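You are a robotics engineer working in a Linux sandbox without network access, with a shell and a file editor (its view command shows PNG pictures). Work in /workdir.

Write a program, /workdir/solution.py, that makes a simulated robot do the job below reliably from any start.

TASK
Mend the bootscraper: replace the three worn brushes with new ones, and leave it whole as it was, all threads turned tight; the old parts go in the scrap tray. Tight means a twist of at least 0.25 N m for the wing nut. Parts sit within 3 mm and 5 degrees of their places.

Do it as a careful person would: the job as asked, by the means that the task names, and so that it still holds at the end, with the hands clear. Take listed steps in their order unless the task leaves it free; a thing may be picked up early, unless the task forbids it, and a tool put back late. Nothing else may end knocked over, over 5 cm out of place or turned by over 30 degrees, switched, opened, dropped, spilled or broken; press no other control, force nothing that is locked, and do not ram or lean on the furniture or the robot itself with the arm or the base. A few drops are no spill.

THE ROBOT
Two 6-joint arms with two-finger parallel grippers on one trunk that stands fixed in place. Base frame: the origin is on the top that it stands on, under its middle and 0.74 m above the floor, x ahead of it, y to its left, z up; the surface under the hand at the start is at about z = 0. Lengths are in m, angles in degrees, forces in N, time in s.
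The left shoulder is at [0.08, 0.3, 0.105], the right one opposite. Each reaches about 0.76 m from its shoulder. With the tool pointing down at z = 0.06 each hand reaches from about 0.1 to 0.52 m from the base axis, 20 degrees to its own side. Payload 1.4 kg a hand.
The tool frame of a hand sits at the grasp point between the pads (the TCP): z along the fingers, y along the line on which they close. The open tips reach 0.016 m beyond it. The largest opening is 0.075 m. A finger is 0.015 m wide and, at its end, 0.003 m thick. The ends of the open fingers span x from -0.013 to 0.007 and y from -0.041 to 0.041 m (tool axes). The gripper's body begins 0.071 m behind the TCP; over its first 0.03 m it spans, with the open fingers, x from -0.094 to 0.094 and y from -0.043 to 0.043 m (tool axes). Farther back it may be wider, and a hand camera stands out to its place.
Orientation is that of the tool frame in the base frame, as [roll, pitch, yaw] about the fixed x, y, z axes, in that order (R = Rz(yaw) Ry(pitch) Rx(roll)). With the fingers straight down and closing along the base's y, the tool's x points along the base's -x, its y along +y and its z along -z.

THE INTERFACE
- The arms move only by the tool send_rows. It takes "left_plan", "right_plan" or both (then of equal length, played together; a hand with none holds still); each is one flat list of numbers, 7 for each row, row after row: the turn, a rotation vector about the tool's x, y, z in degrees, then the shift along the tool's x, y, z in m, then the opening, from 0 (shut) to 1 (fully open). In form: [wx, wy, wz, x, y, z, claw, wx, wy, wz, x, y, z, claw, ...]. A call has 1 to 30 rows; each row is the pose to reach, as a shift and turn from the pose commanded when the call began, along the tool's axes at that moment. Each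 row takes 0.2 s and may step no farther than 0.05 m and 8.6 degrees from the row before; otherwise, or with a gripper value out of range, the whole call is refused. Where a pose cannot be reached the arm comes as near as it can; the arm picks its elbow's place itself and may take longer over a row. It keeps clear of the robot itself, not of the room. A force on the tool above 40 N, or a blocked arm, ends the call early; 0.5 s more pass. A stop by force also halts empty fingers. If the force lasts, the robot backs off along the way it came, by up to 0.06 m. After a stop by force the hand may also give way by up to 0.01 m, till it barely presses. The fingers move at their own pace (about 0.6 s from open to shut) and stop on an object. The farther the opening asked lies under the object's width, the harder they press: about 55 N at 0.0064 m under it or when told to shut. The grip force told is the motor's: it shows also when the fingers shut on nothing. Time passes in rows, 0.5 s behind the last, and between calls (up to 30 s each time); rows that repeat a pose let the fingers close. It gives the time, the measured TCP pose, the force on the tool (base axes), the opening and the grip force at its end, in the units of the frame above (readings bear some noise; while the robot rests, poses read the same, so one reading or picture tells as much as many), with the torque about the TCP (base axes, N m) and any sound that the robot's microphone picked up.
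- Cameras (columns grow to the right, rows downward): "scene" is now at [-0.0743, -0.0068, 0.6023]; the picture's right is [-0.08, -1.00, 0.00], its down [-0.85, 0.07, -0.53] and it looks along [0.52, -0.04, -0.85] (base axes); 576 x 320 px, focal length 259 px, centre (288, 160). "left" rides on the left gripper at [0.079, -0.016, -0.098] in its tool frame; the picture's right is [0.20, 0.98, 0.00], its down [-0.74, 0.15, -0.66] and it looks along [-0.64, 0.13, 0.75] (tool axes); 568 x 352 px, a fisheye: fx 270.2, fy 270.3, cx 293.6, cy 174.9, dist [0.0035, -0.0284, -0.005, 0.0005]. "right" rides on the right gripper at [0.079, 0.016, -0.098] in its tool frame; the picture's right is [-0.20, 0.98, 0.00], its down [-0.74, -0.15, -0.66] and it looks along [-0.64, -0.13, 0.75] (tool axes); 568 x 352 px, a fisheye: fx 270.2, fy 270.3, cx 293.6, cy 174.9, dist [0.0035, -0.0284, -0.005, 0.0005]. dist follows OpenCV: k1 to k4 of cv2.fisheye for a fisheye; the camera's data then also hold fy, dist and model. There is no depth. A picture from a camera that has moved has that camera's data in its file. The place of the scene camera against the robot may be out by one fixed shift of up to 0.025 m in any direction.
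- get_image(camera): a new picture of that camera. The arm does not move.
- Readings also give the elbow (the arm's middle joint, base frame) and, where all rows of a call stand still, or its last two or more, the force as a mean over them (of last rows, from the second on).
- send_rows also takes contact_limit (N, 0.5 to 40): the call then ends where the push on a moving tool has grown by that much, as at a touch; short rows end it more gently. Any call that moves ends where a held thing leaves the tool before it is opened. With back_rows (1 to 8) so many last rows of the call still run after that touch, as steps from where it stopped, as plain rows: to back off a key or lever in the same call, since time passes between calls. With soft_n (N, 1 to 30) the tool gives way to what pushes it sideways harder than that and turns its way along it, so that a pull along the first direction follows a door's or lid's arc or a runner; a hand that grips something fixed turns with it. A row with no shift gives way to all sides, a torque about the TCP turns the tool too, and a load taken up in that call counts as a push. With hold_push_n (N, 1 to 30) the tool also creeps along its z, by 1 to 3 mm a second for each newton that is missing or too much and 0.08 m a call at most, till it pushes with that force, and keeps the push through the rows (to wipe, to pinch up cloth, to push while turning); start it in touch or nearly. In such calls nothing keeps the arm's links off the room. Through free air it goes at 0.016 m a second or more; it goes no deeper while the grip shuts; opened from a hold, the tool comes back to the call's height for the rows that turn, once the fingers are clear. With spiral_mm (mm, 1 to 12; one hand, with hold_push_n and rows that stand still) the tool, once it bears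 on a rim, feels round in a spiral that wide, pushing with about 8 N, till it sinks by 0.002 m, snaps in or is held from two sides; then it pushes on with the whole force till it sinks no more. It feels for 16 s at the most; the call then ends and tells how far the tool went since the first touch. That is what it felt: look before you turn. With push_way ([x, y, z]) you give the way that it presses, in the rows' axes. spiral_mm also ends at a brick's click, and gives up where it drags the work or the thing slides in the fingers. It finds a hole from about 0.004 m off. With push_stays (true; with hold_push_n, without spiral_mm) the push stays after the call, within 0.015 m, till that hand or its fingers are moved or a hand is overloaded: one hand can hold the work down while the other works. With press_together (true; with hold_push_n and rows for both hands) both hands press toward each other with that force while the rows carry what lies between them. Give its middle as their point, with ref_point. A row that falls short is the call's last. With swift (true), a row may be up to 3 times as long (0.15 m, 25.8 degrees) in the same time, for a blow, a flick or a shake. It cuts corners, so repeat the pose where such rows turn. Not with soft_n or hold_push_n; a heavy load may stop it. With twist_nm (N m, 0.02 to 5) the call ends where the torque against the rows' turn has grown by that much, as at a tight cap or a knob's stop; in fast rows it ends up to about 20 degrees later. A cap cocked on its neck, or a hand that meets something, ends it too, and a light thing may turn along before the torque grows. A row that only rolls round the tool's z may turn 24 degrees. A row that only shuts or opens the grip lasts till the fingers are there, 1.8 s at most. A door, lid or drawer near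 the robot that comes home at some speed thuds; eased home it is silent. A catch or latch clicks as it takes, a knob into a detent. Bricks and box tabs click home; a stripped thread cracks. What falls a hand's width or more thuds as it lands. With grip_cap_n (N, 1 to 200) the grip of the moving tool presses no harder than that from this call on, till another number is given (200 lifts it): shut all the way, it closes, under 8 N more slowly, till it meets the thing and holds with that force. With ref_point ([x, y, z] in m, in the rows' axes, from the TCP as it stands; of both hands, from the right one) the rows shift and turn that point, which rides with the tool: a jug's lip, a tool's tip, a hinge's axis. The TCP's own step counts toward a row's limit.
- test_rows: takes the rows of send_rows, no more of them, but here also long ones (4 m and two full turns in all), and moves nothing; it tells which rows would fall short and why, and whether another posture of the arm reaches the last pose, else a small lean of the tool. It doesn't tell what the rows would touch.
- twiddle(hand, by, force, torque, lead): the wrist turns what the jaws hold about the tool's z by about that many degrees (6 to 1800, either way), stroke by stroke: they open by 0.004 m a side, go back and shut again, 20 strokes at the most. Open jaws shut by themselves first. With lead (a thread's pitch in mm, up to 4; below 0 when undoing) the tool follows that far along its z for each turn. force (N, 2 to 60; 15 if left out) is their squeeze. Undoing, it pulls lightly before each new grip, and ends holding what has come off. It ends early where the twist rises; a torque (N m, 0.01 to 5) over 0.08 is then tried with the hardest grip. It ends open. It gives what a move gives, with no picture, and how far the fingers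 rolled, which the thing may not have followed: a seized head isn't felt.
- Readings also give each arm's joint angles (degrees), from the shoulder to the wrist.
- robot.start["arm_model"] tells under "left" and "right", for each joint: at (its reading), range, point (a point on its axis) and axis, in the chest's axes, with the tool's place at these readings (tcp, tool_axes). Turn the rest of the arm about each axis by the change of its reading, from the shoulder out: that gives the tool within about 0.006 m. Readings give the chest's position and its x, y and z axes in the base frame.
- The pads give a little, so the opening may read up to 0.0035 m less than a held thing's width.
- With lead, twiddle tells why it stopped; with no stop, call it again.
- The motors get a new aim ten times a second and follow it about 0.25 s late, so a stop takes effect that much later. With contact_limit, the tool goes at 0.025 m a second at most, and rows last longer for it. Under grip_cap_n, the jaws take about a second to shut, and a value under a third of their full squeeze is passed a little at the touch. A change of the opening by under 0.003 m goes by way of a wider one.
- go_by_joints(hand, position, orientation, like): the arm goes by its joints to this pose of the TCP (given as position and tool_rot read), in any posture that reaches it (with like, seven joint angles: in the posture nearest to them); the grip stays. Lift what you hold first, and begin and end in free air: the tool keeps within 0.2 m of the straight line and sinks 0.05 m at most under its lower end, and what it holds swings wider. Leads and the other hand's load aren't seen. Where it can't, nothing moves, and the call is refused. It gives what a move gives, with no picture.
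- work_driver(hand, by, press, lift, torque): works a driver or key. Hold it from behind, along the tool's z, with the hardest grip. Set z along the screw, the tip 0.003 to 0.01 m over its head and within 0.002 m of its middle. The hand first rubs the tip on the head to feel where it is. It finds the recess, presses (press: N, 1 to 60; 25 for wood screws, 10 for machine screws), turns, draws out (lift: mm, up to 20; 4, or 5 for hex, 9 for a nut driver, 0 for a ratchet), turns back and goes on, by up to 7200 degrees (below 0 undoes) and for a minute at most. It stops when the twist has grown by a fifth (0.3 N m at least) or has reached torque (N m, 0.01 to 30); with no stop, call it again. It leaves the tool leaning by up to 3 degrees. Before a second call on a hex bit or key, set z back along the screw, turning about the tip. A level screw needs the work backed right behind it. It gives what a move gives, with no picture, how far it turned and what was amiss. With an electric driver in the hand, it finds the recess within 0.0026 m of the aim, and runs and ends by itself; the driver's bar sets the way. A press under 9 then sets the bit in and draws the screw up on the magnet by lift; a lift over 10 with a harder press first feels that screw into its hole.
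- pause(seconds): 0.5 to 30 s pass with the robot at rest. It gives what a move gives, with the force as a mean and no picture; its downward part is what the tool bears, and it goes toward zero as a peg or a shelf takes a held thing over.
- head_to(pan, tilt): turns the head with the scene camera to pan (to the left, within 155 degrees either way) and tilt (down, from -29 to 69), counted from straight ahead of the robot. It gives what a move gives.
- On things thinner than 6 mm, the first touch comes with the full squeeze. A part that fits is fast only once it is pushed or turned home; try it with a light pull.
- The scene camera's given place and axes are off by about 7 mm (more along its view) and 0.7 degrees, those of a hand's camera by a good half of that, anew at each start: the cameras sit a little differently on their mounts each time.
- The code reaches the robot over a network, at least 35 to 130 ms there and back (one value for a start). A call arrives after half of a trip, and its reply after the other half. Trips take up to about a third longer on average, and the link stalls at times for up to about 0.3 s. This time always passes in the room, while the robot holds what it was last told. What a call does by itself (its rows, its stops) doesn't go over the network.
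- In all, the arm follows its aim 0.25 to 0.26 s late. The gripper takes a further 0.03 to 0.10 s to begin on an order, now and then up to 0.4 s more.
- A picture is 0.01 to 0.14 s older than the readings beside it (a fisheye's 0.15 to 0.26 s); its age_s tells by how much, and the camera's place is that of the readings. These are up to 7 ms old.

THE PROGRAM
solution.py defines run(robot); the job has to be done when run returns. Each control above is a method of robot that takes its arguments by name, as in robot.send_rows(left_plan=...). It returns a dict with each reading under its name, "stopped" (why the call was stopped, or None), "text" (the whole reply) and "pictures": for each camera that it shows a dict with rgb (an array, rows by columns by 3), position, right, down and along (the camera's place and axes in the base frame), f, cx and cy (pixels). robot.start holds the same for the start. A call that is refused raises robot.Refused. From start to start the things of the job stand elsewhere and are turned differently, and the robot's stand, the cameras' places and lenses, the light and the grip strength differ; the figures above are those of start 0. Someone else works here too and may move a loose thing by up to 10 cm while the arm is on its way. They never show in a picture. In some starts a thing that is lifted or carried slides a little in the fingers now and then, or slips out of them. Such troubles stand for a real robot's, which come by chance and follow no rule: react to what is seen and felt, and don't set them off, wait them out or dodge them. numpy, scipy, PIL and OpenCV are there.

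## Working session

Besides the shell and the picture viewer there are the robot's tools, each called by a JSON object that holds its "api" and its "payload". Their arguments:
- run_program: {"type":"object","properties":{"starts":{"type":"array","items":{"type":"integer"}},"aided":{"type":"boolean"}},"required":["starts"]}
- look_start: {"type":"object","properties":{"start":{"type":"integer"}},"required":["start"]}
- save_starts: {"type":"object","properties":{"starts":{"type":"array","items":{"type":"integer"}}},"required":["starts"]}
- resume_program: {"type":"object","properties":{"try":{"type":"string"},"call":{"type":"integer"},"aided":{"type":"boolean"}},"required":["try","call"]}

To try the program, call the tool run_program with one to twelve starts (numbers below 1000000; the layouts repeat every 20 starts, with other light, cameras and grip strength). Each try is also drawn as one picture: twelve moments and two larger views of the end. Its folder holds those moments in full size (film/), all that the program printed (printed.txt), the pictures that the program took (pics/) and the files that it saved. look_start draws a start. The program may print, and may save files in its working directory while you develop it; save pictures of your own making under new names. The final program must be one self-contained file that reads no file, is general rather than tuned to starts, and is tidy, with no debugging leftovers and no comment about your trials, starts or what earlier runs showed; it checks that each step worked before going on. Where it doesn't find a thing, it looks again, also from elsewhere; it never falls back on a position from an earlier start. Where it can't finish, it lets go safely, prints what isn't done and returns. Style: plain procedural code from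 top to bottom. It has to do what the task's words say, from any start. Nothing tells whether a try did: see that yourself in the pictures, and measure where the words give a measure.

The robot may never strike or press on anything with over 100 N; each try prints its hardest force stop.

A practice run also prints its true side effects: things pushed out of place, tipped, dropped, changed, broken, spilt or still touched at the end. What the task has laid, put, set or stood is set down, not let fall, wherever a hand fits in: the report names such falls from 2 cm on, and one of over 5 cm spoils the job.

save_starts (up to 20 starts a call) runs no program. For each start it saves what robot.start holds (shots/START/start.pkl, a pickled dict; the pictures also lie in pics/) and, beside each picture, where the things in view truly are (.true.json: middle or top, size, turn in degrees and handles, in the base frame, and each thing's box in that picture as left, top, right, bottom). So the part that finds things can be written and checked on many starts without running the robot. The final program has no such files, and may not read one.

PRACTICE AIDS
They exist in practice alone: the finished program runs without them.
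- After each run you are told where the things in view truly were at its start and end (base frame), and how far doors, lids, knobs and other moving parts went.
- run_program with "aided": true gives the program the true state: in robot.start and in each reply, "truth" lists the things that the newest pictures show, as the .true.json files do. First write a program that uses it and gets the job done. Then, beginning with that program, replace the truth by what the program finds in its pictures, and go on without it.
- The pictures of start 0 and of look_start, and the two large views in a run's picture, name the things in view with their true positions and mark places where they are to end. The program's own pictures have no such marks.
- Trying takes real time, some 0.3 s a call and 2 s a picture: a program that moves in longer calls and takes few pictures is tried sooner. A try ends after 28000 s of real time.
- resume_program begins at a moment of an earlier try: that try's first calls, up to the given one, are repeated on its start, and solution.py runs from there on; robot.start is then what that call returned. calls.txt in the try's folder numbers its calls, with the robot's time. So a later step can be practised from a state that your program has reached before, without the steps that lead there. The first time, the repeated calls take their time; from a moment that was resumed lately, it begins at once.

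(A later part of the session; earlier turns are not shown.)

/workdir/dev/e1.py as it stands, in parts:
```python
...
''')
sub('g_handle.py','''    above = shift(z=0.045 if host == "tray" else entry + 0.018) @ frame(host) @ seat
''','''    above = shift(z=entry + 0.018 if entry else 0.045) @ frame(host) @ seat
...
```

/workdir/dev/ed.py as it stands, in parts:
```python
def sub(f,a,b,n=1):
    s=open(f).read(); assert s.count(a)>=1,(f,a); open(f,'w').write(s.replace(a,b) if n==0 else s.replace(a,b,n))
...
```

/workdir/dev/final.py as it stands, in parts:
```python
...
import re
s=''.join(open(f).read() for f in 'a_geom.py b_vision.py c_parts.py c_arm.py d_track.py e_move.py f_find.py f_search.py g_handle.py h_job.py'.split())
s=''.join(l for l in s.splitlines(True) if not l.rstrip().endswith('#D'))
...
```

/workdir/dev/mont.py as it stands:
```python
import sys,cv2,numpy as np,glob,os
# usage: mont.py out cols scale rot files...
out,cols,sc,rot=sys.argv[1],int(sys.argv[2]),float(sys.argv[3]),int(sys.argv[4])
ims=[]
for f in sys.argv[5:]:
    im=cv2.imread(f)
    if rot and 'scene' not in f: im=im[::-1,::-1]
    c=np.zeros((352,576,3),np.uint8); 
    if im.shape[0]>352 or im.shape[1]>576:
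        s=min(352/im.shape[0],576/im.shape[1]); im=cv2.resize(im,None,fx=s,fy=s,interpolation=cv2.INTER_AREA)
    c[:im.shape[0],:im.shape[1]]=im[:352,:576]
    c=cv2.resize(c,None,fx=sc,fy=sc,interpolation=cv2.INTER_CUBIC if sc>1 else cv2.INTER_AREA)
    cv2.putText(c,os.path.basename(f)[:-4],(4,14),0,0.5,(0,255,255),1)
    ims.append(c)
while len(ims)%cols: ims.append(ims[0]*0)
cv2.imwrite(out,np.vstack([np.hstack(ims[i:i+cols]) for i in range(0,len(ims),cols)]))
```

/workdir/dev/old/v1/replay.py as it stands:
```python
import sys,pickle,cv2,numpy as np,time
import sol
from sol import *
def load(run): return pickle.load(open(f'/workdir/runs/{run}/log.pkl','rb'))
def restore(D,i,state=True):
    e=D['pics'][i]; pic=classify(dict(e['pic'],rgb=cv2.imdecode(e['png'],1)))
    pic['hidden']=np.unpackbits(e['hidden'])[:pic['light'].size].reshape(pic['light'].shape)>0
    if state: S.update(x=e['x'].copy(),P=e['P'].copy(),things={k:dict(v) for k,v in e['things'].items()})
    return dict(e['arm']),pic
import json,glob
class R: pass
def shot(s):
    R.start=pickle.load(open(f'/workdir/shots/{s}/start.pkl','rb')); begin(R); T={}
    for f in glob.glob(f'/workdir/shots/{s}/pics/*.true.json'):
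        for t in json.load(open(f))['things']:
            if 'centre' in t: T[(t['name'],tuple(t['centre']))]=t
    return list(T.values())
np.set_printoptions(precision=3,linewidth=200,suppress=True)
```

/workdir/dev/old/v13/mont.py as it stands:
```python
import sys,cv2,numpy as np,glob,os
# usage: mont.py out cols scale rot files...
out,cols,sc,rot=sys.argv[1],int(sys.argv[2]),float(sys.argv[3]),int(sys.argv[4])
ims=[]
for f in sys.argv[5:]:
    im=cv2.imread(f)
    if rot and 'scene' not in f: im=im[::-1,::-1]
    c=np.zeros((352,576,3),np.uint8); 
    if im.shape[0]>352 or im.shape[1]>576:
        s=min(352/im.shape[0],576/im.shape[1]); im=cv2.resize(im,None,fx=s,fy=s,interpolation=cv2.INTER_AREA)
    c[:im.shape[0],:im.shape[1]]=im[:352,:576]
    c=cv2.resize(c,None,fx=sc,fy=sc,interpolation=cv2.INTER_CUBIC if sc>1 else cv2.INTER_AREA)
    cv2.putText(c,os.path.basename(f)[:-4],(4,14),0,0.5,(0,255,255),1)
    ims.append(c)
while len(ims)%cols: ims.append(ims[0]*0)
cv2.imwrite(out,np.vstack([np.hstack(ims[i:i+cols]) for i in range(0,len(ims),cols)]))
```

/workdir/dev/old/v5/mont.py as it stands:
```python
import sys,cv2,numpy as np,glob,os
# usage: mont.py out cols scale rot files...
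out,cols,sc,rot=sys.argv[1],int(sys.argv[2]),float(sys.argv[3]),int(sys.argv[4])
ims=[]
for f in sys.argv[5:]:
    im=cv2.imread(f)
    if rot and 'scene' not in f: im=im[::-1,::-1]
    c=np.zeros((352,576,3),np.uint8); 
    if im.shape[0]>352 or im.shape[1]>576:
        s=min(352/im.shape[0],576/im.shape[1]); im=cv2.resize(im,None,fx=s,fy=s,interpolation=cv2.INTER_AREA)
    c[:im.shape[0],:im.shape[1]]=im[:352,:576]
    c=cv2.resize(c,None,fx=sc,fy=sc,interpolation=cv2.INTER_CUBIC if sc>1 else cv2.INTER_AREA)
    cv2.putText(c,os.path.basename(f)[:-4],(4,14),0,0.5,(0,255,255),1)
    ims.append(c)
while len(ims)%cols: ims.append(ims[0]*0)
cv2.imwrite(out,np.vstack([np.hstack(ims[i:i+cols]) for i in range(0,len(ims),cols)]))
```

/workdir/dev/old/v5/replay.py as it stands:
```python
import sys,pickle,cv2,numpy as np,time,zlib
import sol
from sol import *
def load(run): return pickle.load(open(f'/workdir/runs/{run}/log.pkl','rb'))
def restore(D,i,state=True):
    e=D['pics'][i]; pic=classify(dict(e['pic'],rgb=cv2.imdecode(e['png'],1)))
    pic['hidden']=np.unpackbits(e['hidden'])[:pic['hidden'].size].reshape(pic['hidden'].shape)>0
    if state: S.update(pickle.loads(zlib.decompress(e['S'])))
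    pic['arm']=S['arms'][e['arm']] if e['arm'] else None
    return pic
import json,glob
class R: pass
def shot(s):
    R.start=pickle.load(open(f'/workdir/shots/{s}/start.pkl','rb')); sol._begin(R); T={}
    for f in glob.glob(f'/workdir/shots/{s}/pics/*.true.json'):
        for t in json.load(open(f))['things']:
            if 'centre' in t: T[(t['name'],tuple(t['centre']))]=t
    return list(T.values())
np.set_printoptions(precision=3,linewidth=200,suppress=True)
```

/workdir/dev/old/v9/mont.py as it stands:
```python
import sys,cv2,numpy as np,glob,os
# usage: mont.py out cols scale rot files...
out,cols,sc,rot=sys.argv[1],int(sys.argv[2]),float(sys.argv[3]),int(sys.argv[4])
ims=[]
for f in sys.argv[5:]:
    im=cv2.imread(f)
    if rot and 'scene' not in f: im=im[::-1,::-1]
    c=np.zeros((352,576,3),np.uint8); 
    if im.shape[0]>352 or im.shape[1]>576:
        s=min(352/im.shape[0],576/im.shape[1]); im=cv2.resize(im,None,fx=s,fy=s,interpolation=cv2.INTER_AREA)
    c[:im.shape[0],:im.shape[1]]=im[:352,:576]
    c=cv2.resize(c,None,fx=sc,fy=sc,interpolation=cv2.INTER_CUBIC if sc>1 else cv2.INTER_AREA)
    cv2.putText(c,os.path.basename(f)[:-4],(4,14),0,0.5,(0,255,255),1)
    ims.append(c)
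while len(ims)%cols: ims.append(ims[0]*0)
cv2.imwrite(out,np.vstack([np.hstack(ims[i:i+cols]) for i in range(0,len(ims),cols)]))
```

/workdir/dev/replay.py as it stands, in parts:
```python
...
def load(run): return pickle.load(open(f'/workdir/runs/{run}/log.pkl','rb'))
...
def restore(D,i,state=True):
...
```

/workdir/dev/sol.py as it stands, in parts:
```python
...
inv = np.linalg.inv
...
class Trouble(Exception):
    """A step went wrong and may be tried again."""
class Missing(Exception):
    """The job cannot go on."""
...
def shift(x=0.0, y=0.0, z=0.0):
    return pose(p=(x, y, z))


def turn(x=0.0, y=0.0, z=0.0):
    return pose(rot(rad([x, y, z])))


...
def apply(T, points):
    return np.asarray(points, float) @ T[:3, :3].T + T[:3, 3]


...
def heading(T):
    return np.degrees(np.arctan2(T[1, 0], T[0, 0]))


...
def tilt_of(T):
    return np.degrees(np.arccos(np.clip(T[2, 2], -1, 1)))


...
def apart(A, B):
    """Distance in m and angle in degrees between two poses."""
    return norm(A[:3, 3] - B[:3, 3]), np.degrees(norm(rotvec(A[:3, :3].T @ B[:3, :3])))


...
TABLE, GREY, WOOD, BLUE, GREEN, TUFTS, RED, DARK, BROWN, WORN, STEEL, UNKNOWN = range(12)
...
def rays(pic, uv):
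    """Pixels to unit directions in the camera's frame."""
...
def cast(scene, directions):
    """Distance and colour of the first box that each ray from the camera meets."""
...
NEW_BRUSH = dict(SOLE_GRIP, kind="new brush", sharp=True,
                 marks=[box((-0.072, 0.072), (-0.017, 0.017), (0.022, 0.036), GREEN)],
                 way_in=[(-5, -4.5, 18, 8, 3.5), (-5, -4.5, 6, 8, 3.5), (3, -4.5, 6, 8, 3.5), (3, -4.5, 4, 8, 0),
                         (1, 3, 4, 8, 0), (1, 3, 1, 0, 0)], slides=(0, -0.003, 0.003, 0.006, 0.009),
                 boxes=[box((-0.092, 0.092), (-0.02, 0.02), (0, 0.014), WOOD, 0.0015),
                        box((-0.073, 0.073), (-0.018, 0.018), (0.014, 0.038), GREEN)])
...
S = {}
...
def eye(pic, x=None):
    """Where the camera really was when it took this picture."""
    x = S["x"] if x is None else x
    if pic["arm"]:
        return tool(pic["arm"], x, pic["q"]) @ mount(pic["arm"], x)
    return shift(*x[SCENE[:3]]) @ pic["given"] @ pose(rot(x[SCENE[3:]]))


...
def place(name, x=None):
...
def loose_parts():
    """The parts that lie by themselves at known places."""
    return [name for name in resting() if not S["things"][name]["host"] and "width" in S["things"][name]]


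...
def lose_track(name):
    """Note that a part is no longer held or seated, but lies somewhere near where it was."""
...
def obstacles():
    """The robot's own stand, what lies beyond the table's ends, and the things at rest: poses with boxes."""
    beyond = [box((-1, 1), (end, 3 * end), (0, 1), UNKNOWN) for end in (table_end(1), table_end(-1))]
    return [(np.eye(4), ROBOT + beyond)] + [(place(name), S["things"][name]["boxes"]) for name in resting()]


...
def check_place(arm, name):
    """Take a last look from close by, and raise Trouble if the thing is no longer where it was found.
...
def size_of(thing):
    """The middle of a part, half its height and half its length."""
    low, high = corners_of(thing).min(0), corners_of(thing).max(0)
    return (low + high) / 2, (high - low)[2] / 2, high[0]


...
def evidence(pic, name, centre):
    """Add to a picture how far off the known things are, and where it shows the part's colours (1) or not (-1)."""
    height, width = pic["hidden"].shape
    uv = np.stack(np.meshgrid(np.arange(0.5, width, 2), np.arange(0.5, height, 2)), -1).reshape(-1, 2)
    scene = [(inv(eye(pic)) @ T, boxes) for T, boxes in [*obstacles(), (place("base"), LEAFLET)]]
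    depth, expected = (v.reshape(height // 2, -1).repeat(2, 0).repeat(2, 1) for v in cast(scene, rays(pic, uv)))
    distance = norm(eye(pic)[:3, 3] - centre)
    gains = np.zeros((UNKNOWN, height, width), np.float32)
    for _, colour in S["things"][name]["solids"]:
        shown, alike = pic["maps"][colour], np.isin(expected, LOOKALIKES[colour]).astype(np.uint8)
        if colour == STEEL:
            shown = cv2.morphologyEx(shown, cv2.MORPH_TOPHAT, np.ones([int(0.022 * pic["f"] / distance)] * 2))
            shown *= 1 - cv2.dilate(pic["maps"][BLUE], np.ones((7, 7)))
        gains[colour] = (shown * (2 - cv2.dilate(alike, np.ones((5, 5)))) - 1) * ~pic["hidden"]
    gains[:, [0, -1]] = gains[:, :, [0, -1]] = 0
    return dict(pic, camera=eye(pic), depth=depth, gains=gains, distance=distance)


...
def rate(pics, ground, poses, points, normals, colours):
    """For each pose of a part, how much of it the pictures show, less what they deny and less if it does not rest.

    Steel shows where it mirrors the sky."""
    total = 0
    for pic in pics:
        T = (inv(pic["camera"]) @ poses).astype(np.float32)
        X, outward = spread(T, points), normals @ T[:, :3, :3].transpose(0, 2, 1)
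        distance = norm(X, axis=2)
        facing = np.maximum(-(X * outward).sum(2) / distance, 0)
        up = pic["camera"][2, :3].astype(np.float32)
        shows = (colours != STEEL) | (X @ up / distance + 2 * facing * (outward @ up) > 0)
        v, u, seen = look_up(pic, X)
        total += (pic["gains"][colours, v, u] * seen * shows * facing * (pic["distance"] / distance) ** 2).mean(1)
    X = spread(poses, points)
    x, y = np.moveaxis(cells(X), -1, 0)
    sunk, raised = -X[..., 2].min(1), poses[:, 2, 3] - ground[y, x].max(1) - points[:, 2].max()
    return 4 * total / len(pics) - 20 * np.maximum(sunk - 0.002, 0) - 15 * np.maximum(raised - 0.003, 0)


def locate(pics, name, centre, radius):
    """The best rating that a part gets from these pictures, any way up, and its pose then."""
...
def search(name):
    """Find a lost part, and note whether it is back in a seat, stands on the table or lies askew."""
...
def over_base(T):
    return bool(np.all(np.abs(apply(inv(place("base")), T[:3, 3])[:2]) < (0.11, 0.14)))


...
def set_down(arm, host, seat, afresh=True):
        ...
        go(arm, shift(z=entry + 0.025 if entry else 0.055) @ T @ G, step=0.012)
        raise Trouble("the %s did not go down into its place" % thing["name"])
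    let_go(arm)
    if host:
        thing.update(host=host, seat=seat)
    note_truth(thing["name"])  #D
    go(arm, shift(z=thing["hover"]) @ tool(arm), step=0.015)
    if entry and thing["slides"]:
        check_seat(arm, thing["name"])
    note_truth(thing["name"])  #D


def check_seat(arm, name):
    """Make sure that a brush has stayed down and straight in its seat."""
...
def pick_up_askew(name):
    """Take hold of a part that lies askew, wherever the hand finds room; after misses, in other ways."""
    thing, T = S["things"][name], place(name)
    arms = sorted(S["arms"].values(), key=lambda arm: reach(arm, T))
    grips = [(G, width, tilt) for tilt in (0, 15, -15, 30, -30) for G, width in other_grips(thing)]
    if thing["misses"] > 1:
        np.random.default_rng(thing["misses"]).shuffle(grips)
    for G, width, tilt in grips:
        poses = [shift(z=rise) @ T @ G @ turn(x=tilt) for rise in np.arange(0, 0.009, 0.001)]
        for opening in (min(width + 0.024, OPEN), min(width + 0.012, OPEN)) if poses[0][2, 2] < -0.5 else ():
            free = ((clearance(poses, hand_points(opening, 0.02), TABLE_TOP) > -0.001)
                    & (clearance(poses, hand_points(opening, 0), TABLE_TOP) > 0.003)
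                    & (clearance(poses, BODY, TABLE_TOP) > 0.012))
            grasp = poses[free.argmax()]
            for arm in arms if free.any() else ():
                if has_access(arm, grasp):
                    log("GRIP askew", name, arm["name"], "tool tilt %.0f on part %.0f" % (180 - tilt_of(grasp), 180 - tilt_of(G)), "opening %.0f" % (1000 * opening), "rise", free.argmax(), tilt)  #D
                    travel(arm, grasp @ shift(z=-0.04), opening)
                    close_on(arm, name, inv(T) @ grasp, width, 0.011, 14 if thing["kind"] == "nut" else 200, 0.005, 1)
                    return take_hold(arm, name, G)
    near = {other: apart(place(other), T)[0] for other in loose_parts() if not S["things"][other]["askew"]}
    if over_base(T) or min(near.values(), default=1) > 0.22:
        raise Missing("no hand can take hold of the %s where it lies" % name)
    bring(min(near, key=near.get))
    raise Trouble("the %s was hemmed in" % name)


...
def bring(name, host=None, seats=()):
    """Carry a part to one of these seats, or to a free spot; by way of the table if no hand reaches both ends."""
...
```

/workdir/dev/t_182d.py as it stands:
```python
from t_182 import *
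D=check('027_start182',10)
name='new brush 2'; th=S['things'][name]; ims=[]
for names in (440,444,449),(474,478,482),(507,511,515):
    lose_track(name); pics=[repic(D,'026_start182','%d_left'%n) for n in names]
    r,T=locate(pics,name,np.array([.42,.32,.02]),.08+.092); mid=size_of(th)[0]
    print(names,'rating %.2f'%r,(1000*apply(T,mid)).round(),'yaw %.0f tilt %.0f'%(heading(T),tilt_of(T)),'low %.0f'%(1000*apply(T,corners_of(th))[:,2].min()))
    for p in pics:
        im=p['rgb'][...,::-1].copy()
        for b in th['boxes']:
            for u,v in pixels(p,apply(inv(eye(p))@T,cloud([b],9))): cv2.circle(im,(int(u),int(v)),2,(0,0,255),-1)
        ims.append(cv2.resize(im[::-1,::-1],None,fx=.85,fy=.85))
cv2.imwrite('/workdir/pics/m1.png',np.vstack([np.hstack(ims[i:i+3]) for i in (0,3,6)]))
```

View /workdir/pics/m1.png

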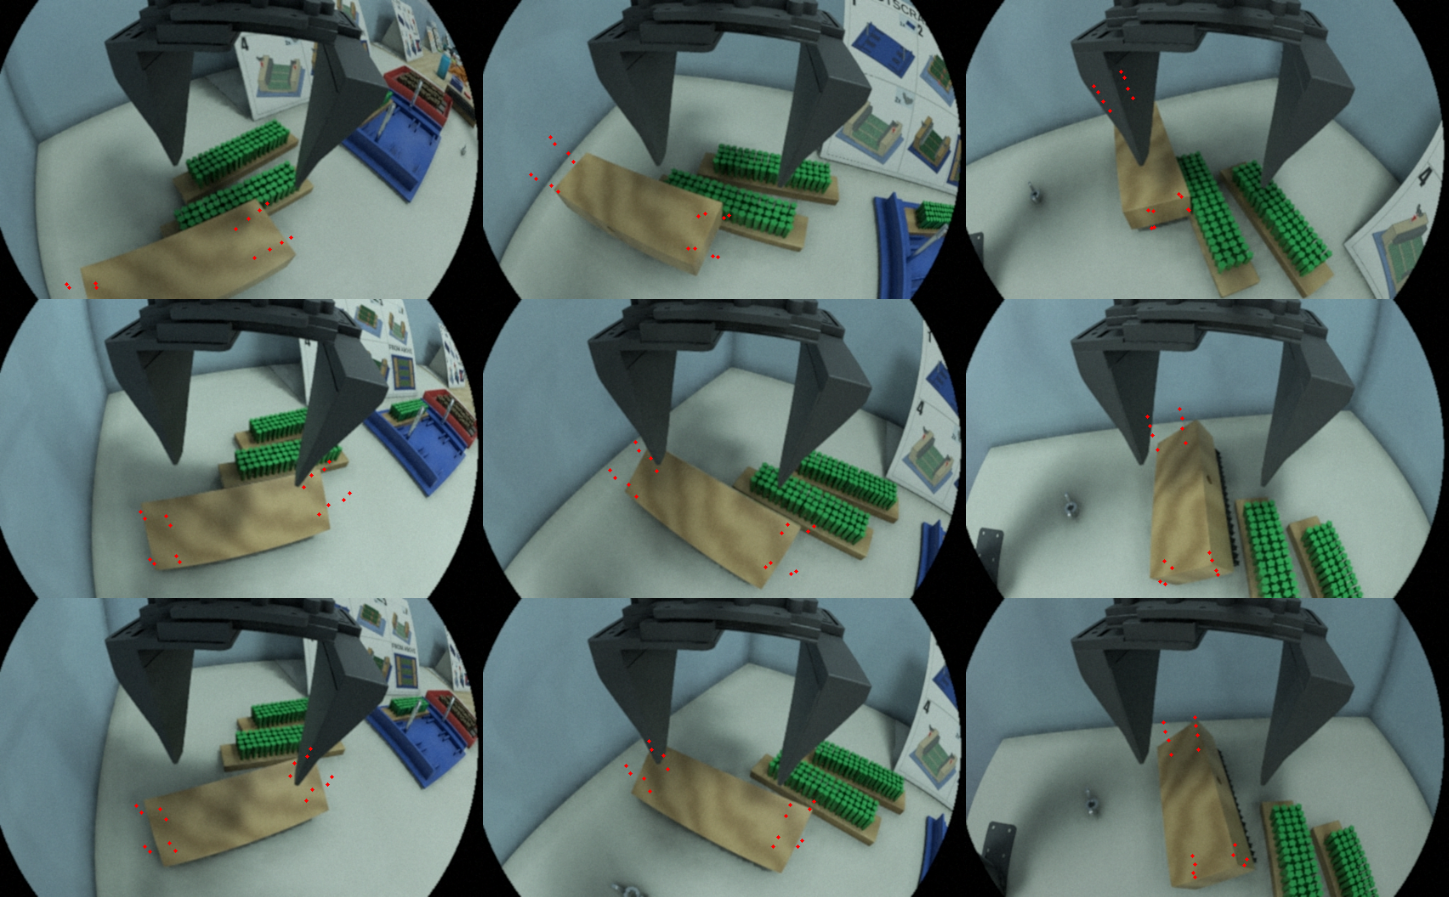

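```bash
cd /workdir/dev; cat > e2.py <<'EOF'
from ed import *
sub('f_search.py','''    gains[:, [0, -1]] = gains[:, :, [0, -1]] = 0
''','''    if S["things"][name]["kind"] == "new brush":
        gains[WOOD] = np.minimum(gains[WOOD], 0.3)    # wood alone may as well be a side brush
    gains[:, [0, -1]] = gains[:, :, [0, -1]] = 0
''')
sub('g_handle.py','''    near = {other: apart(place(other), T)[0] for other in loose_parts() if not S["things"][other]["askew"]}
    if over_base(T) or min(near.values(), default=1) > 0.22:
        raise Missing("no hand can take hold of the %s where it lies" % name)
    bring(min(near, key=near.get))
    raise Trouble("the %s was hemmed in" % name)
''','''    make_room(name)
    raise Trouble("the %s was hemmed in" % name)


def make_room(name):
    """Move the nearest neighbour of a part away from it. One that seems to lie askew is looked at afresh instead."""
    near = {other: apart(place(other), place(name))[0] for other in loose_parts() if other != name}
    if over_base(place(name)) or min(near.values(), default=1) > 0.22:
        raise Missing("no hand can take hold of the %s where it lies" % name)
    for other in sorted(near, key=near.get):
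        if near[other] > 0.22:
            break
        if not S["things"][other]["askew"]:
            return bring(other)
        lose_track(other)
        search(other)
''')
sub('g_handle.py','''        check_seat(arm, thing["name"])
''','''        check_seat(arm, thing["name"])
    elif not host and thing["sharp"]:
        check_place(arm, thing["name"])
''')
EOF
python3 e2.py; cat a_geom.py b_vision.py c_parts.py c_arm.py d_track.py e_move.py f_find.py f_search.py g_handle.py h_job.py x5.py z_debug.py > sol.py; python3 t_182d.py; grep -n -A2 "INSPECT new" ../runs/0{1[4-9],2}*/log.txt | grep -v "^--" | cut -c9-190 | head -70
```

```text
(440, 444, 449) rating 0.34 [415. 327.  22.] yaw 86 tilt 83 low -2
(474, 478, 482) rating 0.31 [424. 322.  18.] yaw 87 tilt 2 low -2
(507, 511, 515) rating 0.32 [424. 324.  19.] yaw 85 tilt 2 low -2
017_start41/log.txt:694:  INSPECT new brush 1 [205. 166.  19.] 3 rating 0.44 [215. 162.  22.] yaw 160 tilt 4
017_start41/log.txt-695-  FOUND new brush 1 rating 0.44 host None askew True tilt 4
017_start41/log.txt-696-      TRUE new brush 1 [210. 168.  19.] 160.0 0 est-true [ 4.5 -5.9  3. ] 0.2 base [0.385, -0.108] -90.0 est-true [ 0.6 -0.2]
017_start41/log.txt:733:  INSPECT new brush 1 [238. 280.  19.] 2 rating 0.54 [241. 289.  18.] yaw -90 tilt 2
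017_start41/log.txt-734-  FOUND new brush 1 rating 0.54 host None askew False tilt 2
017_start41/log.txt-735-      TRUE new brush 1 [236. 287.  19.] 90.0 0 est-true [3.8 2.1 0. ] 0.1 base [0.385, -0.108] -90.0 est-true [-0.5 -0.3]
017_start47/log.txt:902:  INSPECT new brush 3 [218. 265.  19.] 1 rating 0.80 [221. 267.  20.] yaw -78 tilt 10
017_start47/log.txt-903-  FOUND new brush 3 rating 0.80 host None askew True tilt 10
017_start47/log.txt-904-      TRUE new brush 3 [219. 258.  19.] 104.0 0 est-true [1.9 9.  1.4] -2.1 base [0.335, -0.057] -90.0 est-true [0.3 0.1]
017_start47/log.txt:943:  INSPECT new brush 3 [140.  21.  19.] 2 rating 0.49 [140.   8.  22.] yaw 89 tilt 10
017_start47/log.txt-944-  FOUND new brush 3 rating 0.49 host None askew False tilt 10
017_start47/log.txt-945-      TRUE new brush 3 [138.  12.  19.] 90.0 0 est-true [-1.2 -3.8  0. ] -0.8 base [0.335, -0.057] -90.0 est-true [ 0.9 -0.6]
018_start62/log.txt:745:  INSPECT new brush 3 [384. -10.  27.] 3 rating 0.60 [388.  -5.  25.] yaw -92 tilt 9
018_start62/log.txt-746-  FOUND new brush 3 rating 0.60 host base askew False tilt 9
018_start62/log.txt-747-      TRUE new brush 3 [385.  -7.  27.] -90.0 0 est-true [-0.2 -1.3  0. ] 0.2 base [0.385, -0.008] -90.0 est-true [-0.2 -0.3]
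018_start73/log.txt:794:  INSPECT new brush 3 [652. 200.  19.] 1 rating 0.54 [641. 192.  24.] yaw -67 tilt 13
018_start73/log.txt-795-  FOUND new brush 3 rating 0.54 host None askew True tilt 13
018_start73/log.txt-796-      TRUE new brush 3 [644. 198.  19.] -62.0 0 est-true [-3.3 -5.8  4.7] -5.0 base [0.385, -0.108] -90.0 est-true [ 1.7 -0.9]
018_start73/log.txt:817:  INSPECT new brush 3 [641. 192.  19.] 1 rating 0.43 [652. 195.  29.] yaw -77 tilt 14
018_start73/log.txt-818-  FOUND new brush 3 rating 0.43 host None askew True tilt 14
018_start73/log.txt-819-      TRUE new brush 3 [665. 204.  19.] -66.0 0 est-true [-13.   -8.6   9.8] -11.3 base [0.385, -0.108] -90.0 est-true [ 1.7 -0.9]
018_start73/log.txt:840:  INSPECT new brush 3 [652. 195.  19.] 1 rating 0.45 [636. 193.  42.] yaw 88 tilt 20
018_start73/log.txt-841-  FOUND new brush 3 rating 0.45 host None askew True tilt 20
018_start73/log.txt-842-      TRUE new brush 3 [677. 206.  19.] -70.0 0 est-true [-40.6 -13.4  22.6] -22.1 base [0.385, -0.108] -90.0 est-true [ 1.7 -0.9]
018_start73/log.txt:865:  INSPECT new brush 3 [636. 193.  19.] 1 rating 0.39 [651. 193.  39.] yaw 92 tilt 21
018_start73/log.txt-866-  FOUND new brush 3 rating 0.39 host None askew True tilt 21
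018_start73/log.txt-867-      TRUE new brush 3 [677. 206.  19.] -70.0 0 est-true [-25.7 -13.3  19.9] -18.3 base [0.385, -0.108] -90.0 est-true [ 1.7 -0.9]
018_start73/log.txt:888:  INSPECT new brush 3 [651. 193.  19.] 1 rating 0.42 [645. 197.  40.] yaw 81 tilt 18
018_start73/log.txt-889-  FOUND new brush 3 rating 0.42 host None askew True tilt 18
018_start73/log.txt-890-      TRUE new brush 3 [685. 207.  19.] -72.0 0 est-true [-39.6 -10.   20.7] -27.0 base [0.385, -0.108] -90.0 est-true [ 1.7 -0.9]
018_start73/log.txt:913:  INSPECT new brush 3 [645. 197.  19.] 1 rating 0.37 [646. 191.  40.] yaw -94 tilt 16
018_start73/log.txt-914-  FOUND new brush 3 rating 0.37 host None askew True tilt 16
018_start73/log.txt-915-      TRUE new brush 3 [685. 207.  19.] -72.0 0 est-true [-39.3 -16.2  20.9] -22.2 base [0.385, -0.108] -90.0 est-true [ 1.7 -0.9]
018_start73/log.txt:938:  INSPECT new brush 3 [646. 191.  19.] 1 rating 0.39 [633. 188.  43.] yaw -95 tilt 30
018_start73/log.txt-939-  FOUND new brush 3 rating 0.39 host None askew True tilt 30
018_start73/log.txt-940-      TRUE new brush 3 [685. 207.  19.] -72.0 0 est-true [-51.6 -18.6  24.1] -22.6 base [0.385, -0.108] -90.0 est-true [ 1.7 -0.9]
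018_start73/log.txt:963:  INSPECT new brush 3 [633. 188.  19.] 1 rating 0.36 [674. 204.  29.] yaw 104 tilt 12
018_start73/log.txt-964-  TEST [583. 219. 113.] every row is in reach
018_start73/log.txt-965- travel cost 0.16 top 113 lack 0 rows 3
018_start73/log.txt:971:  INSPECT new brush 3 [674. 204.  29.] 1 rating 0.49 [640. 198.  47.] yaw 79 tilt 21
018_start73/log.txt-972-  FOUND new brush 3 rating 0.49 host None askew True tilt 21
018_start73/log.txt-973-      TRUE new brush 3 [685. 207.  19.] -72.0 0 est-true [-44.6  -9.   28. ] -29.2 base [0.385, -0.108] -90.0 est-true [ 1.7 -0.9]
018_start73/log.txt:996:  INSPECT new brush 3 [640. 198.  19.] 1 rating 0.37 [651. 196.  37.] yaw -78 tilt 17
018_start73/log.txt-997-  FOUND new brush 3 rating 0.37 host None askew True tilt 17
018_start73/log.txt-998-      TRUE new brush 3 [685. 207.  19.] -72.0 0 est-true [-33.7 -11.1  17.6] -5.7 base [0.385, -0.108] -90.0 est-true [ 1.7 -0.9]
018_start73/log.txt:1021:  INSPECT new brush 3 [651. 196.  19.] 1 rating 0.39 [633. 196.  43.] yaw 71 tilt 24
018_start73/log.txt-1022-  FOUND new brush 3 rating 0.39 host None askew True tilt 24
018_start73/log.txt-1023-      TRUE new brush 3 [685. 207.  19.] -72.0 0 est-true [-52.  -10.5  23.7] -37.0 base [0.385, -0.108] -90.0 est-true [ 1.7 -0.9]
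018_start73/log.txt:1046:  INSPECT new brush 3 [633. 196.  19.] 1 rating 0.39 [659. 199.  39.] yaw 89 tilt 18
018_start73/log.txt-1047-  FOUND new brush 3 rating 0.39 host None askew True tilt 18
018_start73/log.txt-1048-      TRUE new brush 3 [685. 207.  19.] -72.0 0 est-true [-25.9  -7.7  19.8] -19.2 base [0.385, -0.108] -90.0 est-true [ 1.7 -0.9]
018_start73/log.txt:1069:  INSPECT new brush 3 [659. 199.  19.] 1 rating 0.41 [659. 196.  35.] yaw -90 tilt 27
018_start73/log.txt-1070-  FOUND new brush 3 rating 0.41 host None askew True tilt 27
018_start73/log.txt-1071-      TRUE new brush 3 [692. 208.  19.] -75.0 0 est-true [-33.3 -12.2  16.3] -15.3 base [0.385, -0.108] -90.0 est-true [ 1.7 -0.9]
018_start79/log.txt:788:  INSPECT new brush 1 [298. 301.  19.] 3 rating 0.51 [302. 300.  19.] yaw -136 tilt 4
018_start79/log.txt-789-  FOUND new brush 1 rating 0.51 host None askew False tilt 4
018_start79/log.txt-790-      TRUE new brush 1 [295. 300.  19.] -136.0 0 est-true [ 7.   0.3 -0. ] -0.5 base [0.335, -0.108] -90.0 est-true [3.3 2.4]
019_start90/log.txt:794:  INSPECT new brush 2 [320. 219.  19.] 3 rating 0.50 [314. 216.  20.] yaw -179 tilt 2
019_start90/log.txt-795-  FOUND new brush 2 rating 0.50 host None askew False tilt 2
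019_start90/log.txt-796-      TRUE new brush 2 [313. 217.  19.] 0.0 0 est-true [ 0.7 -1.1 -0. ] 0.8 base [0.385, -0.108] -90.0 est-true [1.4 2.9]
019_start92/log.txt:817:  INSPECT new brush 1 [323.  91.  27.] 3 rating 0.56 [326.  86.  27.] yaw 92 tilt 7
019_start92/log.txt-818-  FOUND new brush 1 rating 0.56 host base askew False tilt 7
019_start92/log.txt-819-      TRUE new brush 1 [323.  93.  27.] -90.0 0 est-true [-0.  -3.9  0. ] 0.4 base [0.385, 0.092] -90.0 est-true [-0.  -2.5]
019_start99/log.txt:852:  INSPECT new brush 2 [299. 221.  19.] 3 rating 0.55 [301. 227.  18.] yaw 91 tilt 1
019_start99/log.txt-853-  FOUND new brush 2 rating 0.55 host None askew False tilt 1
019_start99/log.txt-854-      TRUE new brush 2 [299. 231.  19.] -89.0 0 est-true [ 2.1 -3.8  0. ] 0.2 base [0.335, -0.108] -90.0 est-true [2.8 1.1]
020_start103/log.txt:836:  INSPECT new brush 2 [ 58. 579.  19.] 3 rating 0.52 [ 60. 583.  20.] yaw -90 tilt 4
020_start103/log.txt-837-  FOUND new brush 2 rating 0.52 host None askew False tilt 4
020_start103/log.txt-838-      TRUE new brush 2 [ 64. 573.  19.] 90.0 0 est-true [-4.  10.3 -0. ] 0.4
020_start112/log.txt:673:  INSPECT new brush 3 [280. 254.  19.] 3 rating 0.39 [282. 371.  18.] yaw -35 tilt 2
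```

```bash
cd /workdir/dev; cat > e3.py <<'EOF'
from ed import *
sub('f_search.py','''    if S["things"][name]["kind"] == "new brush":
        gains[WOOD] = np.minimum(gains[WOOD], 0.3)    # wood alone may as well be a side brush
''','')
sub('f_search.py','''    Steel shows where it mirrors the sky."""
    total = 0
''','''    Steel shows where it mirrors the sky. A new brush must show some green, for the side brushes are of wood too."""
    shown = 0
''')
sub('f_search.py','''        total += (pic["gains"][colours, v, u] * seen * shows * facing * (pic["distance"] / distance) ** 2).mean(1)
''','''        shown += pic["gains"][colours, v, u] * seen * shows * facing * (pic["distance"] / distance) ** 2
    total, green = (4 * (shown * counted).mean(1) / len(pics) for counted in (1, colours == GREEN))
    total = np.minimum(total, 5 * green + 0.1) if GREEN in colours else total
''')
sub('f_search.py','return 4 * total / len(pics) - 20','return total - 20')
EOF
python3 e3.py; cat a_geom.py b_vision.py c_parts.py c_arm.py d_track.py e_move.py f_find.py f_search.py g_handle.py h_job.py x5.py z_debug.py > sol.py; python3 t_182d.py; grep -A1 "FOUND new" ../runs/0*/log.txt | grep TRUE | awk '{for(i=1;i<=NF;i++) if($i=="est-true"){print $1,$(i-1); break}}' | cut -c9- | sort | uniq -c
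```

```text
(440, 444, 449) rating 0.59 [414. 327.  22.] yaw -91 tilt 88 low -2
(474, 478, 482) rating 0.43 [424. 323.  18.] yaw 87 tilt 3 low -2
(507, 511, 515) rating 0.46 [424. 322.  20.] yaw 86 tilt 11 low -2
      2 017_start41/log.txt- 0
      2 017_start47/log.txt- 0
      1 018_start62/log.txt- 0
     12 018_start73/log.txt- 0
      1 018_start79/log.txt- 0
      1 019_start90/log.txt- 0
      1 019_start92/log.txt- 0
      1 019_start99/log.txt- 0
      1 020_start103/log.txt- 0
      1 020_start112/log.txt- 0
```

```bash
cd /workdir/dev; cat > t_green.py <<'EOF'
from replay import *
import re
for run in '017_start41 017_start47 018_start62 018_start79 019_start90 019_start92 019_start99 020_start103 020_start112'.split():
    D=load(run); L=D['lines']
    for k,l in enumerate(L):
        if l.startswith('  INSPECT new') and L[k+1].startswith('  FOUND'):
            name=l[10:21]; c=np.array([float(v) for v in l.split('[')[1].split(']')[0].split()])/1000; n=int(l.split(']')[1].split()[0])
            ids=[int(m.split()[1]) for m in L[:k] if m.startswith('PHOTO')][-n:]
            pics=[restore(D,i,False) if 0 else None for i in ids]; restore(D,ids[-1]); pics=[restore(D,i,False) for i in ids]
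            r,T=locate(pics,name,c,.172); mid=size_of(S['things'][name])[0]
            print(run,l[l.index('rating'):],'-> %.2f'%r,(1000*apply(T,mid)).round(),'yaw %.0f tilt %.0f'%(heading(T),tilt_of(T)),flush=True)
    if run in ('019_start90','019_start99','018_start79'):
        for roll in 90,180,-90:
            P=shift(*apply(T,mid)[:2],.0195)@turn(z=heading(T))@turn(x=roll)@shift(*-mid); fake=[]
            for p in pics:
                h,w=p['hidden'].shape; uv=np.stack(np.meshgrid(np.arange(w),np.arange(h)),-1).reshape(-1,2)*1.
                ex=cast([(inv(eye(p))@Q,b) for Q,b in obstacles()[1:]+[(P,NEW_BRUSH['boxes'])]],rays(p,uv))[1].reshape(h,w)
                m=[np.zeros((h,w),np.float32) for _ in range(len(p['maps']))]; m[GREEN]=(.8*(ex==GREEN)).astype(np.float32); m[WOOD]=(ex==WOOD).astype(np.float32); fake.append(dict(p,maps=m))
            r,Q=locate(fake,name,c,.172); print('   synthetic roll',roll,'-> %.2f'%r,'err',(1000*(apply(Q,mid)-apply(P,mid))).round(),'tilt %.0f'%tilt_of(Q),'up dot %.2f'%(Q[:3,2]@P[:3,2]),flush=True)
EOF
timeout 550 python3 t_green.py 2>&1 | cut -c1-170
```

```text
017_start41 rating 0.44 [215. 162.  22.] yaw 160 tilt 4 -> 0.44 [214. 163.  21.] yaw 160 tilt 3
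017_start41 rating 0.54 [241. 289.  18.] yaw -90 tilt 2 -> 0.54 [241. 288.  21.] yaw -90 tilt 13
017_start47 rating 0.80 [221. 267.  20.] yaw -78 tilt 10 -> 0.80 [220. 266.  21.] yaw -78 tilt 4
017_start47 rating 0.49 [140.   8.  22.] yaw 89 tilt 10 -> 0.49 [140.  10.  21.] yaw 91 tilt 10
018_start62 rating 0.60 [388.  -5.  25.] yaw -92 tilt 9 -> 0.60 [387.  -6.  28.] yaw -91 tilt 4
018_start79 rating 0.51 [302. 300.  19.] yaw -136 tilt 4 -> 0.51 [302. 299.  18.] yaw -135 tilt 4
   synthetic roll 90 -> 0.69 err [0. 0. 0.] tilt 89 up dot 1.00
   synthetic roll 180 -> 0.17 err [-1.  1.  1.] tilt 175 up dot 1.00
   synthetic roll -90 -> 0.81 err [-0. -0.  0.] tilt 91 up dot 1.00
019_start90 rating 0.50 [314. 216.  20.] yaw -179 tilt 2 -> 0.50 [314. 215.  20.] yaw 179 tilt 3
   synthetic roll 90 -> 0.73 err [-1. -0.  1.] tilt 90 up dot 1.00
   synthetic roll 180 -> 0.13 err [-1.  1. -1.] tilt 179 up dot 1.00
   synthetic roll -90 -> 0.77 err [0. 0. 0.] tilt 92 up dot 1.00
019_start92 rating 0.56 [326.  86.  27.] yaw 92 tilt 7 -> 0.56 [326.  88.  26.] yaw 91 tilt 5
019_start99 rating 0.55 [301. 227.  18.] yaw 91 tilt 1 -> 0.56 [301. 227.  18.] yaw 92 tilt 3
   synthetic roll 90 -> 0.87 err [ 0.  0. -0.] tilt 90 up dot 1.00
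   synthetic roll 180 -> 0.36 err [-1.  2.  0.] tilt 175 up dot 1.00
   synthetic roll -90 -> 0.71 err [-0. -1.  0.] tilt 89 up dot 1.00
020_start103 rating 0.52 [ 60. 583.  20.] yaw -90 tilt 4 -> 0.53 [ 60. 584.  19.] yaw -90 tilt 1
020_start112 rating 0.56 [282. 369.  21.] yaw 145 tilt 1 -> 0.56 [282. 369.  19.] yaw 145 tilt 3
```

```bash
cd /workdir/dev; sed -i 's/5 \* green + 0.1)/5 * green + 0.25)/' f_search.py; cat a_geom.py b_vision.py c_parts.py c_arm.py d_track.py e_move.py f_find.py f_search.py g_handle.py h_job.py x5.py z_debug.py > sol.py; python3 t_182d.py; sed -i "s/'017_start41 017_start47 018_start62 018_start79 019_start90 019_start92 019_start99 020_start103 020_start112'/'018_start79 019_start90 019_start99'/" t_green.py; timeout 550 python3 t_green.py 2>&1 | cut -c1-170; cd ../runs/026_start173; ls pics | grep png | tr '\n' ' ' | cut -c500-; grep -n "left side brush" ../027_start173/log.txt | grep -n "STEP\|GRIP"
```

```text
(440, 444, 449) rating 0.58 [415. 331.  22.] yaw -93 tilt 84 low -2
(474, 478, 482) rating 0.42 [424. 322.  19.] yaw 87 tilt 6 low -2
(507, 511, 515) rating 0.46 [423. 322.  21.] yaw 85 tilt 13 low -2
018_start79 rating 0.51 [302. 300.  19.] yaw -136 tilt 4 -> 0.51 [302. 299.  18.] yaw -135 tilt 4
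   synthetic roll 90 -> 0.69 err [ 1.  0. -1.] tilt 91 up dot 1.00
   synthetic roll 180 -> 0.32 err [-1.  0.  0.] tilt 177 up dot 1.00
   synthetic roll -90 -> 0.81 err [ 1.  0. -0.] tilt 91 up dot 1.00
019_start90 rating 0.50 [314. 216.  20.] yaw -179 tilt 2 -> 0.50 [314. 215.  20.] yaw 179 tilt 3
   synthetic roll 90 -> 0.73 err [ 0. -0.  1.] tilt 91 up dot 1.00
   synthetic roll 180 -> 0.30 err [-1. -0. -1.] tilt 178 up dot 1.00
   synthetic roll -90 -> 0.76 err [1. 0. 1.] tilt 90 up dot 1.00
019_start99 rating 0.55 [301. 227.  18.] yaw 91 tilt 1 -> 0.56 [301. 227.  18.] yaw 92 tilt 3
   synthetic roll 90 -> 0.86 err [0. 0. 0.] tilt 90 up dot 1.00
   synthetic roll 180 -> 0.51 err [-1.  1.  0.] tilt 174 up dot 0.99
   synthetic roll -90 -> 0.72 err [-0.  0.  1.] tilt 90 up dot 1.00
t.png 135_right.png 138_right.png 144_right.png 148_right.png 158_right.png 161_right.png 169_right.png 188_right.png 208_right.png 227_right.png 255_left.png 258_left.png 265_left.png 269_left.png 280_right.png 283_right.png 290_right.png 303_right.png 306_right.png 315_right.png 327_right.png 330_right.png 338_right.png 351_left.png 355_left.png 363_left.png 373_right.png 377_right.png 384_right.png 387_right.png 394_right.png 401_left.png 404_left.png 411_left.png 422_right.png 425_right.png 432_right.png 435_right.png 444_right.png 450_left.png 453_left.png 461_left.png 464_left.png 472_left.png 477_left.png 480_left.png 487_left.png 490_left.png 528_left.png 535_left.png 538_left.png 576_left.png 582_left.png 591_left.png 594_left.png 602_left.png 605_left.png 643_left.png 649_left.png 652_left.png 690_left.png 696_left.png 705_left.png 708_left.png 715_left.png 718_left.png 756_left.png 762_left.png 766_left.png 803_left.png 809_left.png 819_left.png 822_left.png 829_left.png 832_left.png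 873_left.png 879_left.png 882_left.png 920_left.png 926_left.png 935_left.png 938_left.png 945_left.png 948_left.png 968_left.png 974_right.png 977_right.png 984_right.png 987_right.png 997_right.png 
1:373:STEP 5 call 211 bring ('left side brush',) cpu 24
2:377:GRIP left side brush left [-0.025 -0.016  0.046] lean 20 0
14:900:STEP 12 call 442 bring ('left side brush', 'base') cpu 54
15:904:GRIP left side brush left [-0.006 -0.016  0.046] lean 25 0
```

```bash
cd /workdir/runs/026_start173/pics; python3 ../../../dev/mont.py /workdir/pics/m1.png 3 0.9 1 480_left.png 487_left.png 490_left.png 528_left.png 576_left.png 803_left.png 968_left.png 987_right.png 997_right.png; sed -n 900,975p ../../027_start173/log.txt | grep -v "^    off\|TEST\|travel" | cut -c1-215
```

```text
STEP 12 call 442 bring ('left side brush', 'base') cpu 54
t690 c443 r [ 199.  -440.3  147.6] yaw -44.9 z [-0.3 -0. ] lag [ 0.3 -0.5  1.1 -1.  -0.2 -0.6] F [-0.1  1.6 -2.4] Mz 0.05 gap 52.1 0.0   
GRIP left side brush left [-0.006 -0.016  0.046] lean 25 0
  lookouts 3 [('1.0', array([-40.,   0.,  80.]), 0), ('1.2', array([-80.,   0.,  80.]), 0)]
t693 c446 l [293.8 301.6 125.8] yaw 45.2 z [-7.4 -6.9] lag [ 0.2 -0.  -0.6 -0.4  0.8 -0.4] F [-1.5  0.1 -0.1] Mz -0.08 gap 74.9 0.1   
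PHOTO 61 left
  spots [('0.84', array([311., 343.,   0.]), 44)]
   fit 1.00 surprise 0.0 [ 0.  0. -0.] [ 0. -0.  0.]
  see left side brush
   fit 0.99 surprise 0.3 [2.7 0.7 0.3] [-0.  -0.   1.1]
t697 c449 l [318.2 331.3  92. ] yaw 45.0 z [16.7 17.1] lag [-0.7  0.1 -0.   0.1 -0.6 -0.6] F [3.1 0.8 2.2] Mz -0.01 gap 74.9 0.0   
PHOTO 62 left
  see left side brush
   fit 0.99 surprise 4.4 [-0.1 -1.2  0.6] [-0.1  0.  -0.5]
      TRUE left side brush [325. 333.  32.] 135.0 0 est-true [-1.7  0.5  0. ] 89.7 base [0.385, -0.108] -90.0 est-true [-3.4 -0.2]
t700 c452 l [318.9 330.5  43. ] yaw 44.1 z [16.8 17.1] lag [-0.5 -0.  -0.5  0.3 -0.1 -0.1] F [2.2 1.7 1.5] Mz 0.02 gap 74.9 0.0   
t701 c453 l [319.  330.3  42.7] yaw 44.0 z [16.7 17.1] lag [-0.4  0.1 -0.5  0.3 -0.1 -0.1] F [-1.6  0.7  1.3] Mz -0.03 gap 55.9 58.0 {'grip_cap_n': 200}  
      TRUE left side brush [325. 333.  32.] 135.0 0 est-true [-2.3  1.1  0. ] 89.3 base [0.385, -0.108] -90.0 est-true [-3.4 -0.2]
t702 c454 l [316.4 329.9  56.3] yaw 43.9 z [16.4 17. ] lag [-0.3  1.   1.5  0.1 -0.1 -0.2] F [ 0.3  1.3 -5.2] Mz -0.04 gap 55.9 57.8   
      TRUE left side brush [322. 333.  45.] 135.0 1 est-true [-2.   0.7  0.6] 89.3 base [0.385, -0.108] -90.0 est-true [-3.4 -0.2]
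  lookouts 66 [('5.0', array([-180.,  140.,   40.]), 0), ('5.4', array([-80., -70.,  40.]), 2)]
t706 c456 l [196.4 118.  179. ] yaw -0.3 z [23.5  0.2] lag [-0.7 -0.   1.5 -0.4 -1.1 -0.8] F [-0.1  2.1 -4. ] Mz -0.07 gap 55.9 57.8   
PHOTO 63 left
  measure left side brush ['0.95', '0.95', '0.95'] [ 0.7  0.2 -0.2] [-0.3 -0.1  0.2] sd [0.8 0.7 0.5]
  see base
   fit 0.95 surprise 1.6 [-0.1  0.2 -1.2] [ 0.2 -0.  -0.1]
t710 c459 l [374.6 -23.4 158.6] yaw -0.3 z [23.6  0.3] lag [ 0.4  1.6  0.1  1.  -0.   0.6] F [ 1.3 -3.5 -1.9] Mz 0.06 gap 55.9 58.7   
PHOTO 64 left
  measure left side brush ['0.54', '0.54', '0.54'] [ 0.2  0.  -0.1] [-0.2 -0.1 -0.1] sd [0.8 0.8 0.6]
  see base
   fit 0.97 surprise 1.4 [ 0.2 -1.   0.7] [-0.1 -0.1 -0. ]
      TRUE left side brush [383. -23. 147.] 90.0 1 est-true [-2.3  1.1  0.3] 89.7 base [0.385, -0.108] -90.0 est-true [-3.1 -1. ]
t713 c462 l [375.4 -23.7 142.7] yaw -0.4 z [23.1  0.8] lag [-0.4  2.3 -0.5  1.4 -1.  -0.2] F [ 3.9 -5.   0. ] Mz -0.02 gap 55.9 58.3   
      TRUE left side brush [384. -23. 131.] 90.0 1 est-true [-2.6 -0.   0.8] -89.9 base [0.385, -0.108] -90.0 est-true [-3.1 -1. ]
t714 c463 l [375.9 -22.4 123.4] yaw -0.6 z [23.3  1.3] lag [-0.4  2.1 -0.2  1.  -0.4  0.5] F [ 5.1 -3.7 -1.8] Mz -0.01 gap 55.9 57.9   
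  sunk 18.4
t716 c464 l [375.5 -22.2  82.4] yaw -0.3 z [23.7  1. ] lag [-0.5  1.6  0.3  1.1  0.4 -0.3] F [ 3.9 -0.8 -2.6] Mz -0.03 gap 55.9 57.5   
      TRUE left side brush [384. -22.  71.] 91.0 1 est-true [-2.4  0.5  0.6] 89.2 base [0.385, -0.108] -90.0 est-true [-3.1 -1. ]
t717 c465 l [375.7 -22.2  65.3] yaw -0.6 z [23.8  1.1] lag [-0.4 -0.6 -0.   0.9  0.8 -0.3] F [0.2 1.7 1. ] Mz -0.01 gap 55.9 57.7   
  sunk 13.5
t718 c466 l [375.6 -22.1  64.5] yaw -0.7 z [23.9  1.1] lag [-0.4 -1.6 -0.4  0.6  1.  -0.5] F [ 1.9 -1.3  5. ] Mz -0.03 gap 55.9 58.0   
      TRUE left side brush [385. -22.  54.] 90.0 1 est-true [-3.3  0.6 -0.3] -90.0 base [0.385, -0.108] -90.0 est-true [-3.1 -1. ]
  short -0.3
t719 c467 l [375.6 -22.1  65. ] yaw -0.7 z [23.9  1.1] lag [-0.4 -1.   0.6 -0.4  0.5 -0.4] F [0.7 0.8 0.3] Mz -0.01 gap 55.9 57.4   
t720 c468 l [375.6 -22.2  64.7] yaw -0.7 z [23.9  1.1] lag [-0.4 -1.   0.5 -0.4  0.5 -0.4] F [ 0.9 -0.9  0.5] Mz -0.02 gap 67.6 0.0 {'grip_cap_n': 200}  
      TRUE left side brush [385. -21.  54.] 90.0 0 est-true [-3.1 -2.5  0. ] 90.0 base [0.385, -0.108] -90.0 est-true [-3.1 -1. ]
t722 c469 l [375.  -21.8 115.2] yaw -0.8 z [23.7  0.8] lag [ 0.1 -1.2  1.1 -0.8  0.2 -0. ] F [-1.9  2.5 -2. ] Mz 0.05 gap 67.6 0.1   
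PHOTO 65 left
  see base
   fit 0.98 surprise 6.0 [0.1 2.2 0.4] [ 0.1 -0.  -0. ]
  measure left side brush ['0.98'] [-0.4  0.2  0.2] [ 0.2 -0.1 -0. ] sd [2.2 1.7 0.8]
      TRUE left side brush [385. -21.  54.] 90.0 0 est-true [-3.5 -1.   0. ] 90.0 base [0.385, -0.108] -90.0 est-true [-3.5  0.5]
STEP 13 call 471 bring ('right side brush', 'base') cpu 59
t727 c472 l [200.7 329.8 151.1] yaw 11.6 z [0.4 0.1] lag [ 0.2  0.4  0.3 -0.8  0.5  0.2] F [-0.1 -1.4 -1.9] Mz 0.07 gap 67.6 0.1   
GRIP right side brush right [ 0.004 -0.016  0.046] lean 15 0
  lookouts 3 [('0.9', array([-40.,  -0.,  80.]), 0), ('1.1', array([-80.,  -0.,  80.]), 0)]
```

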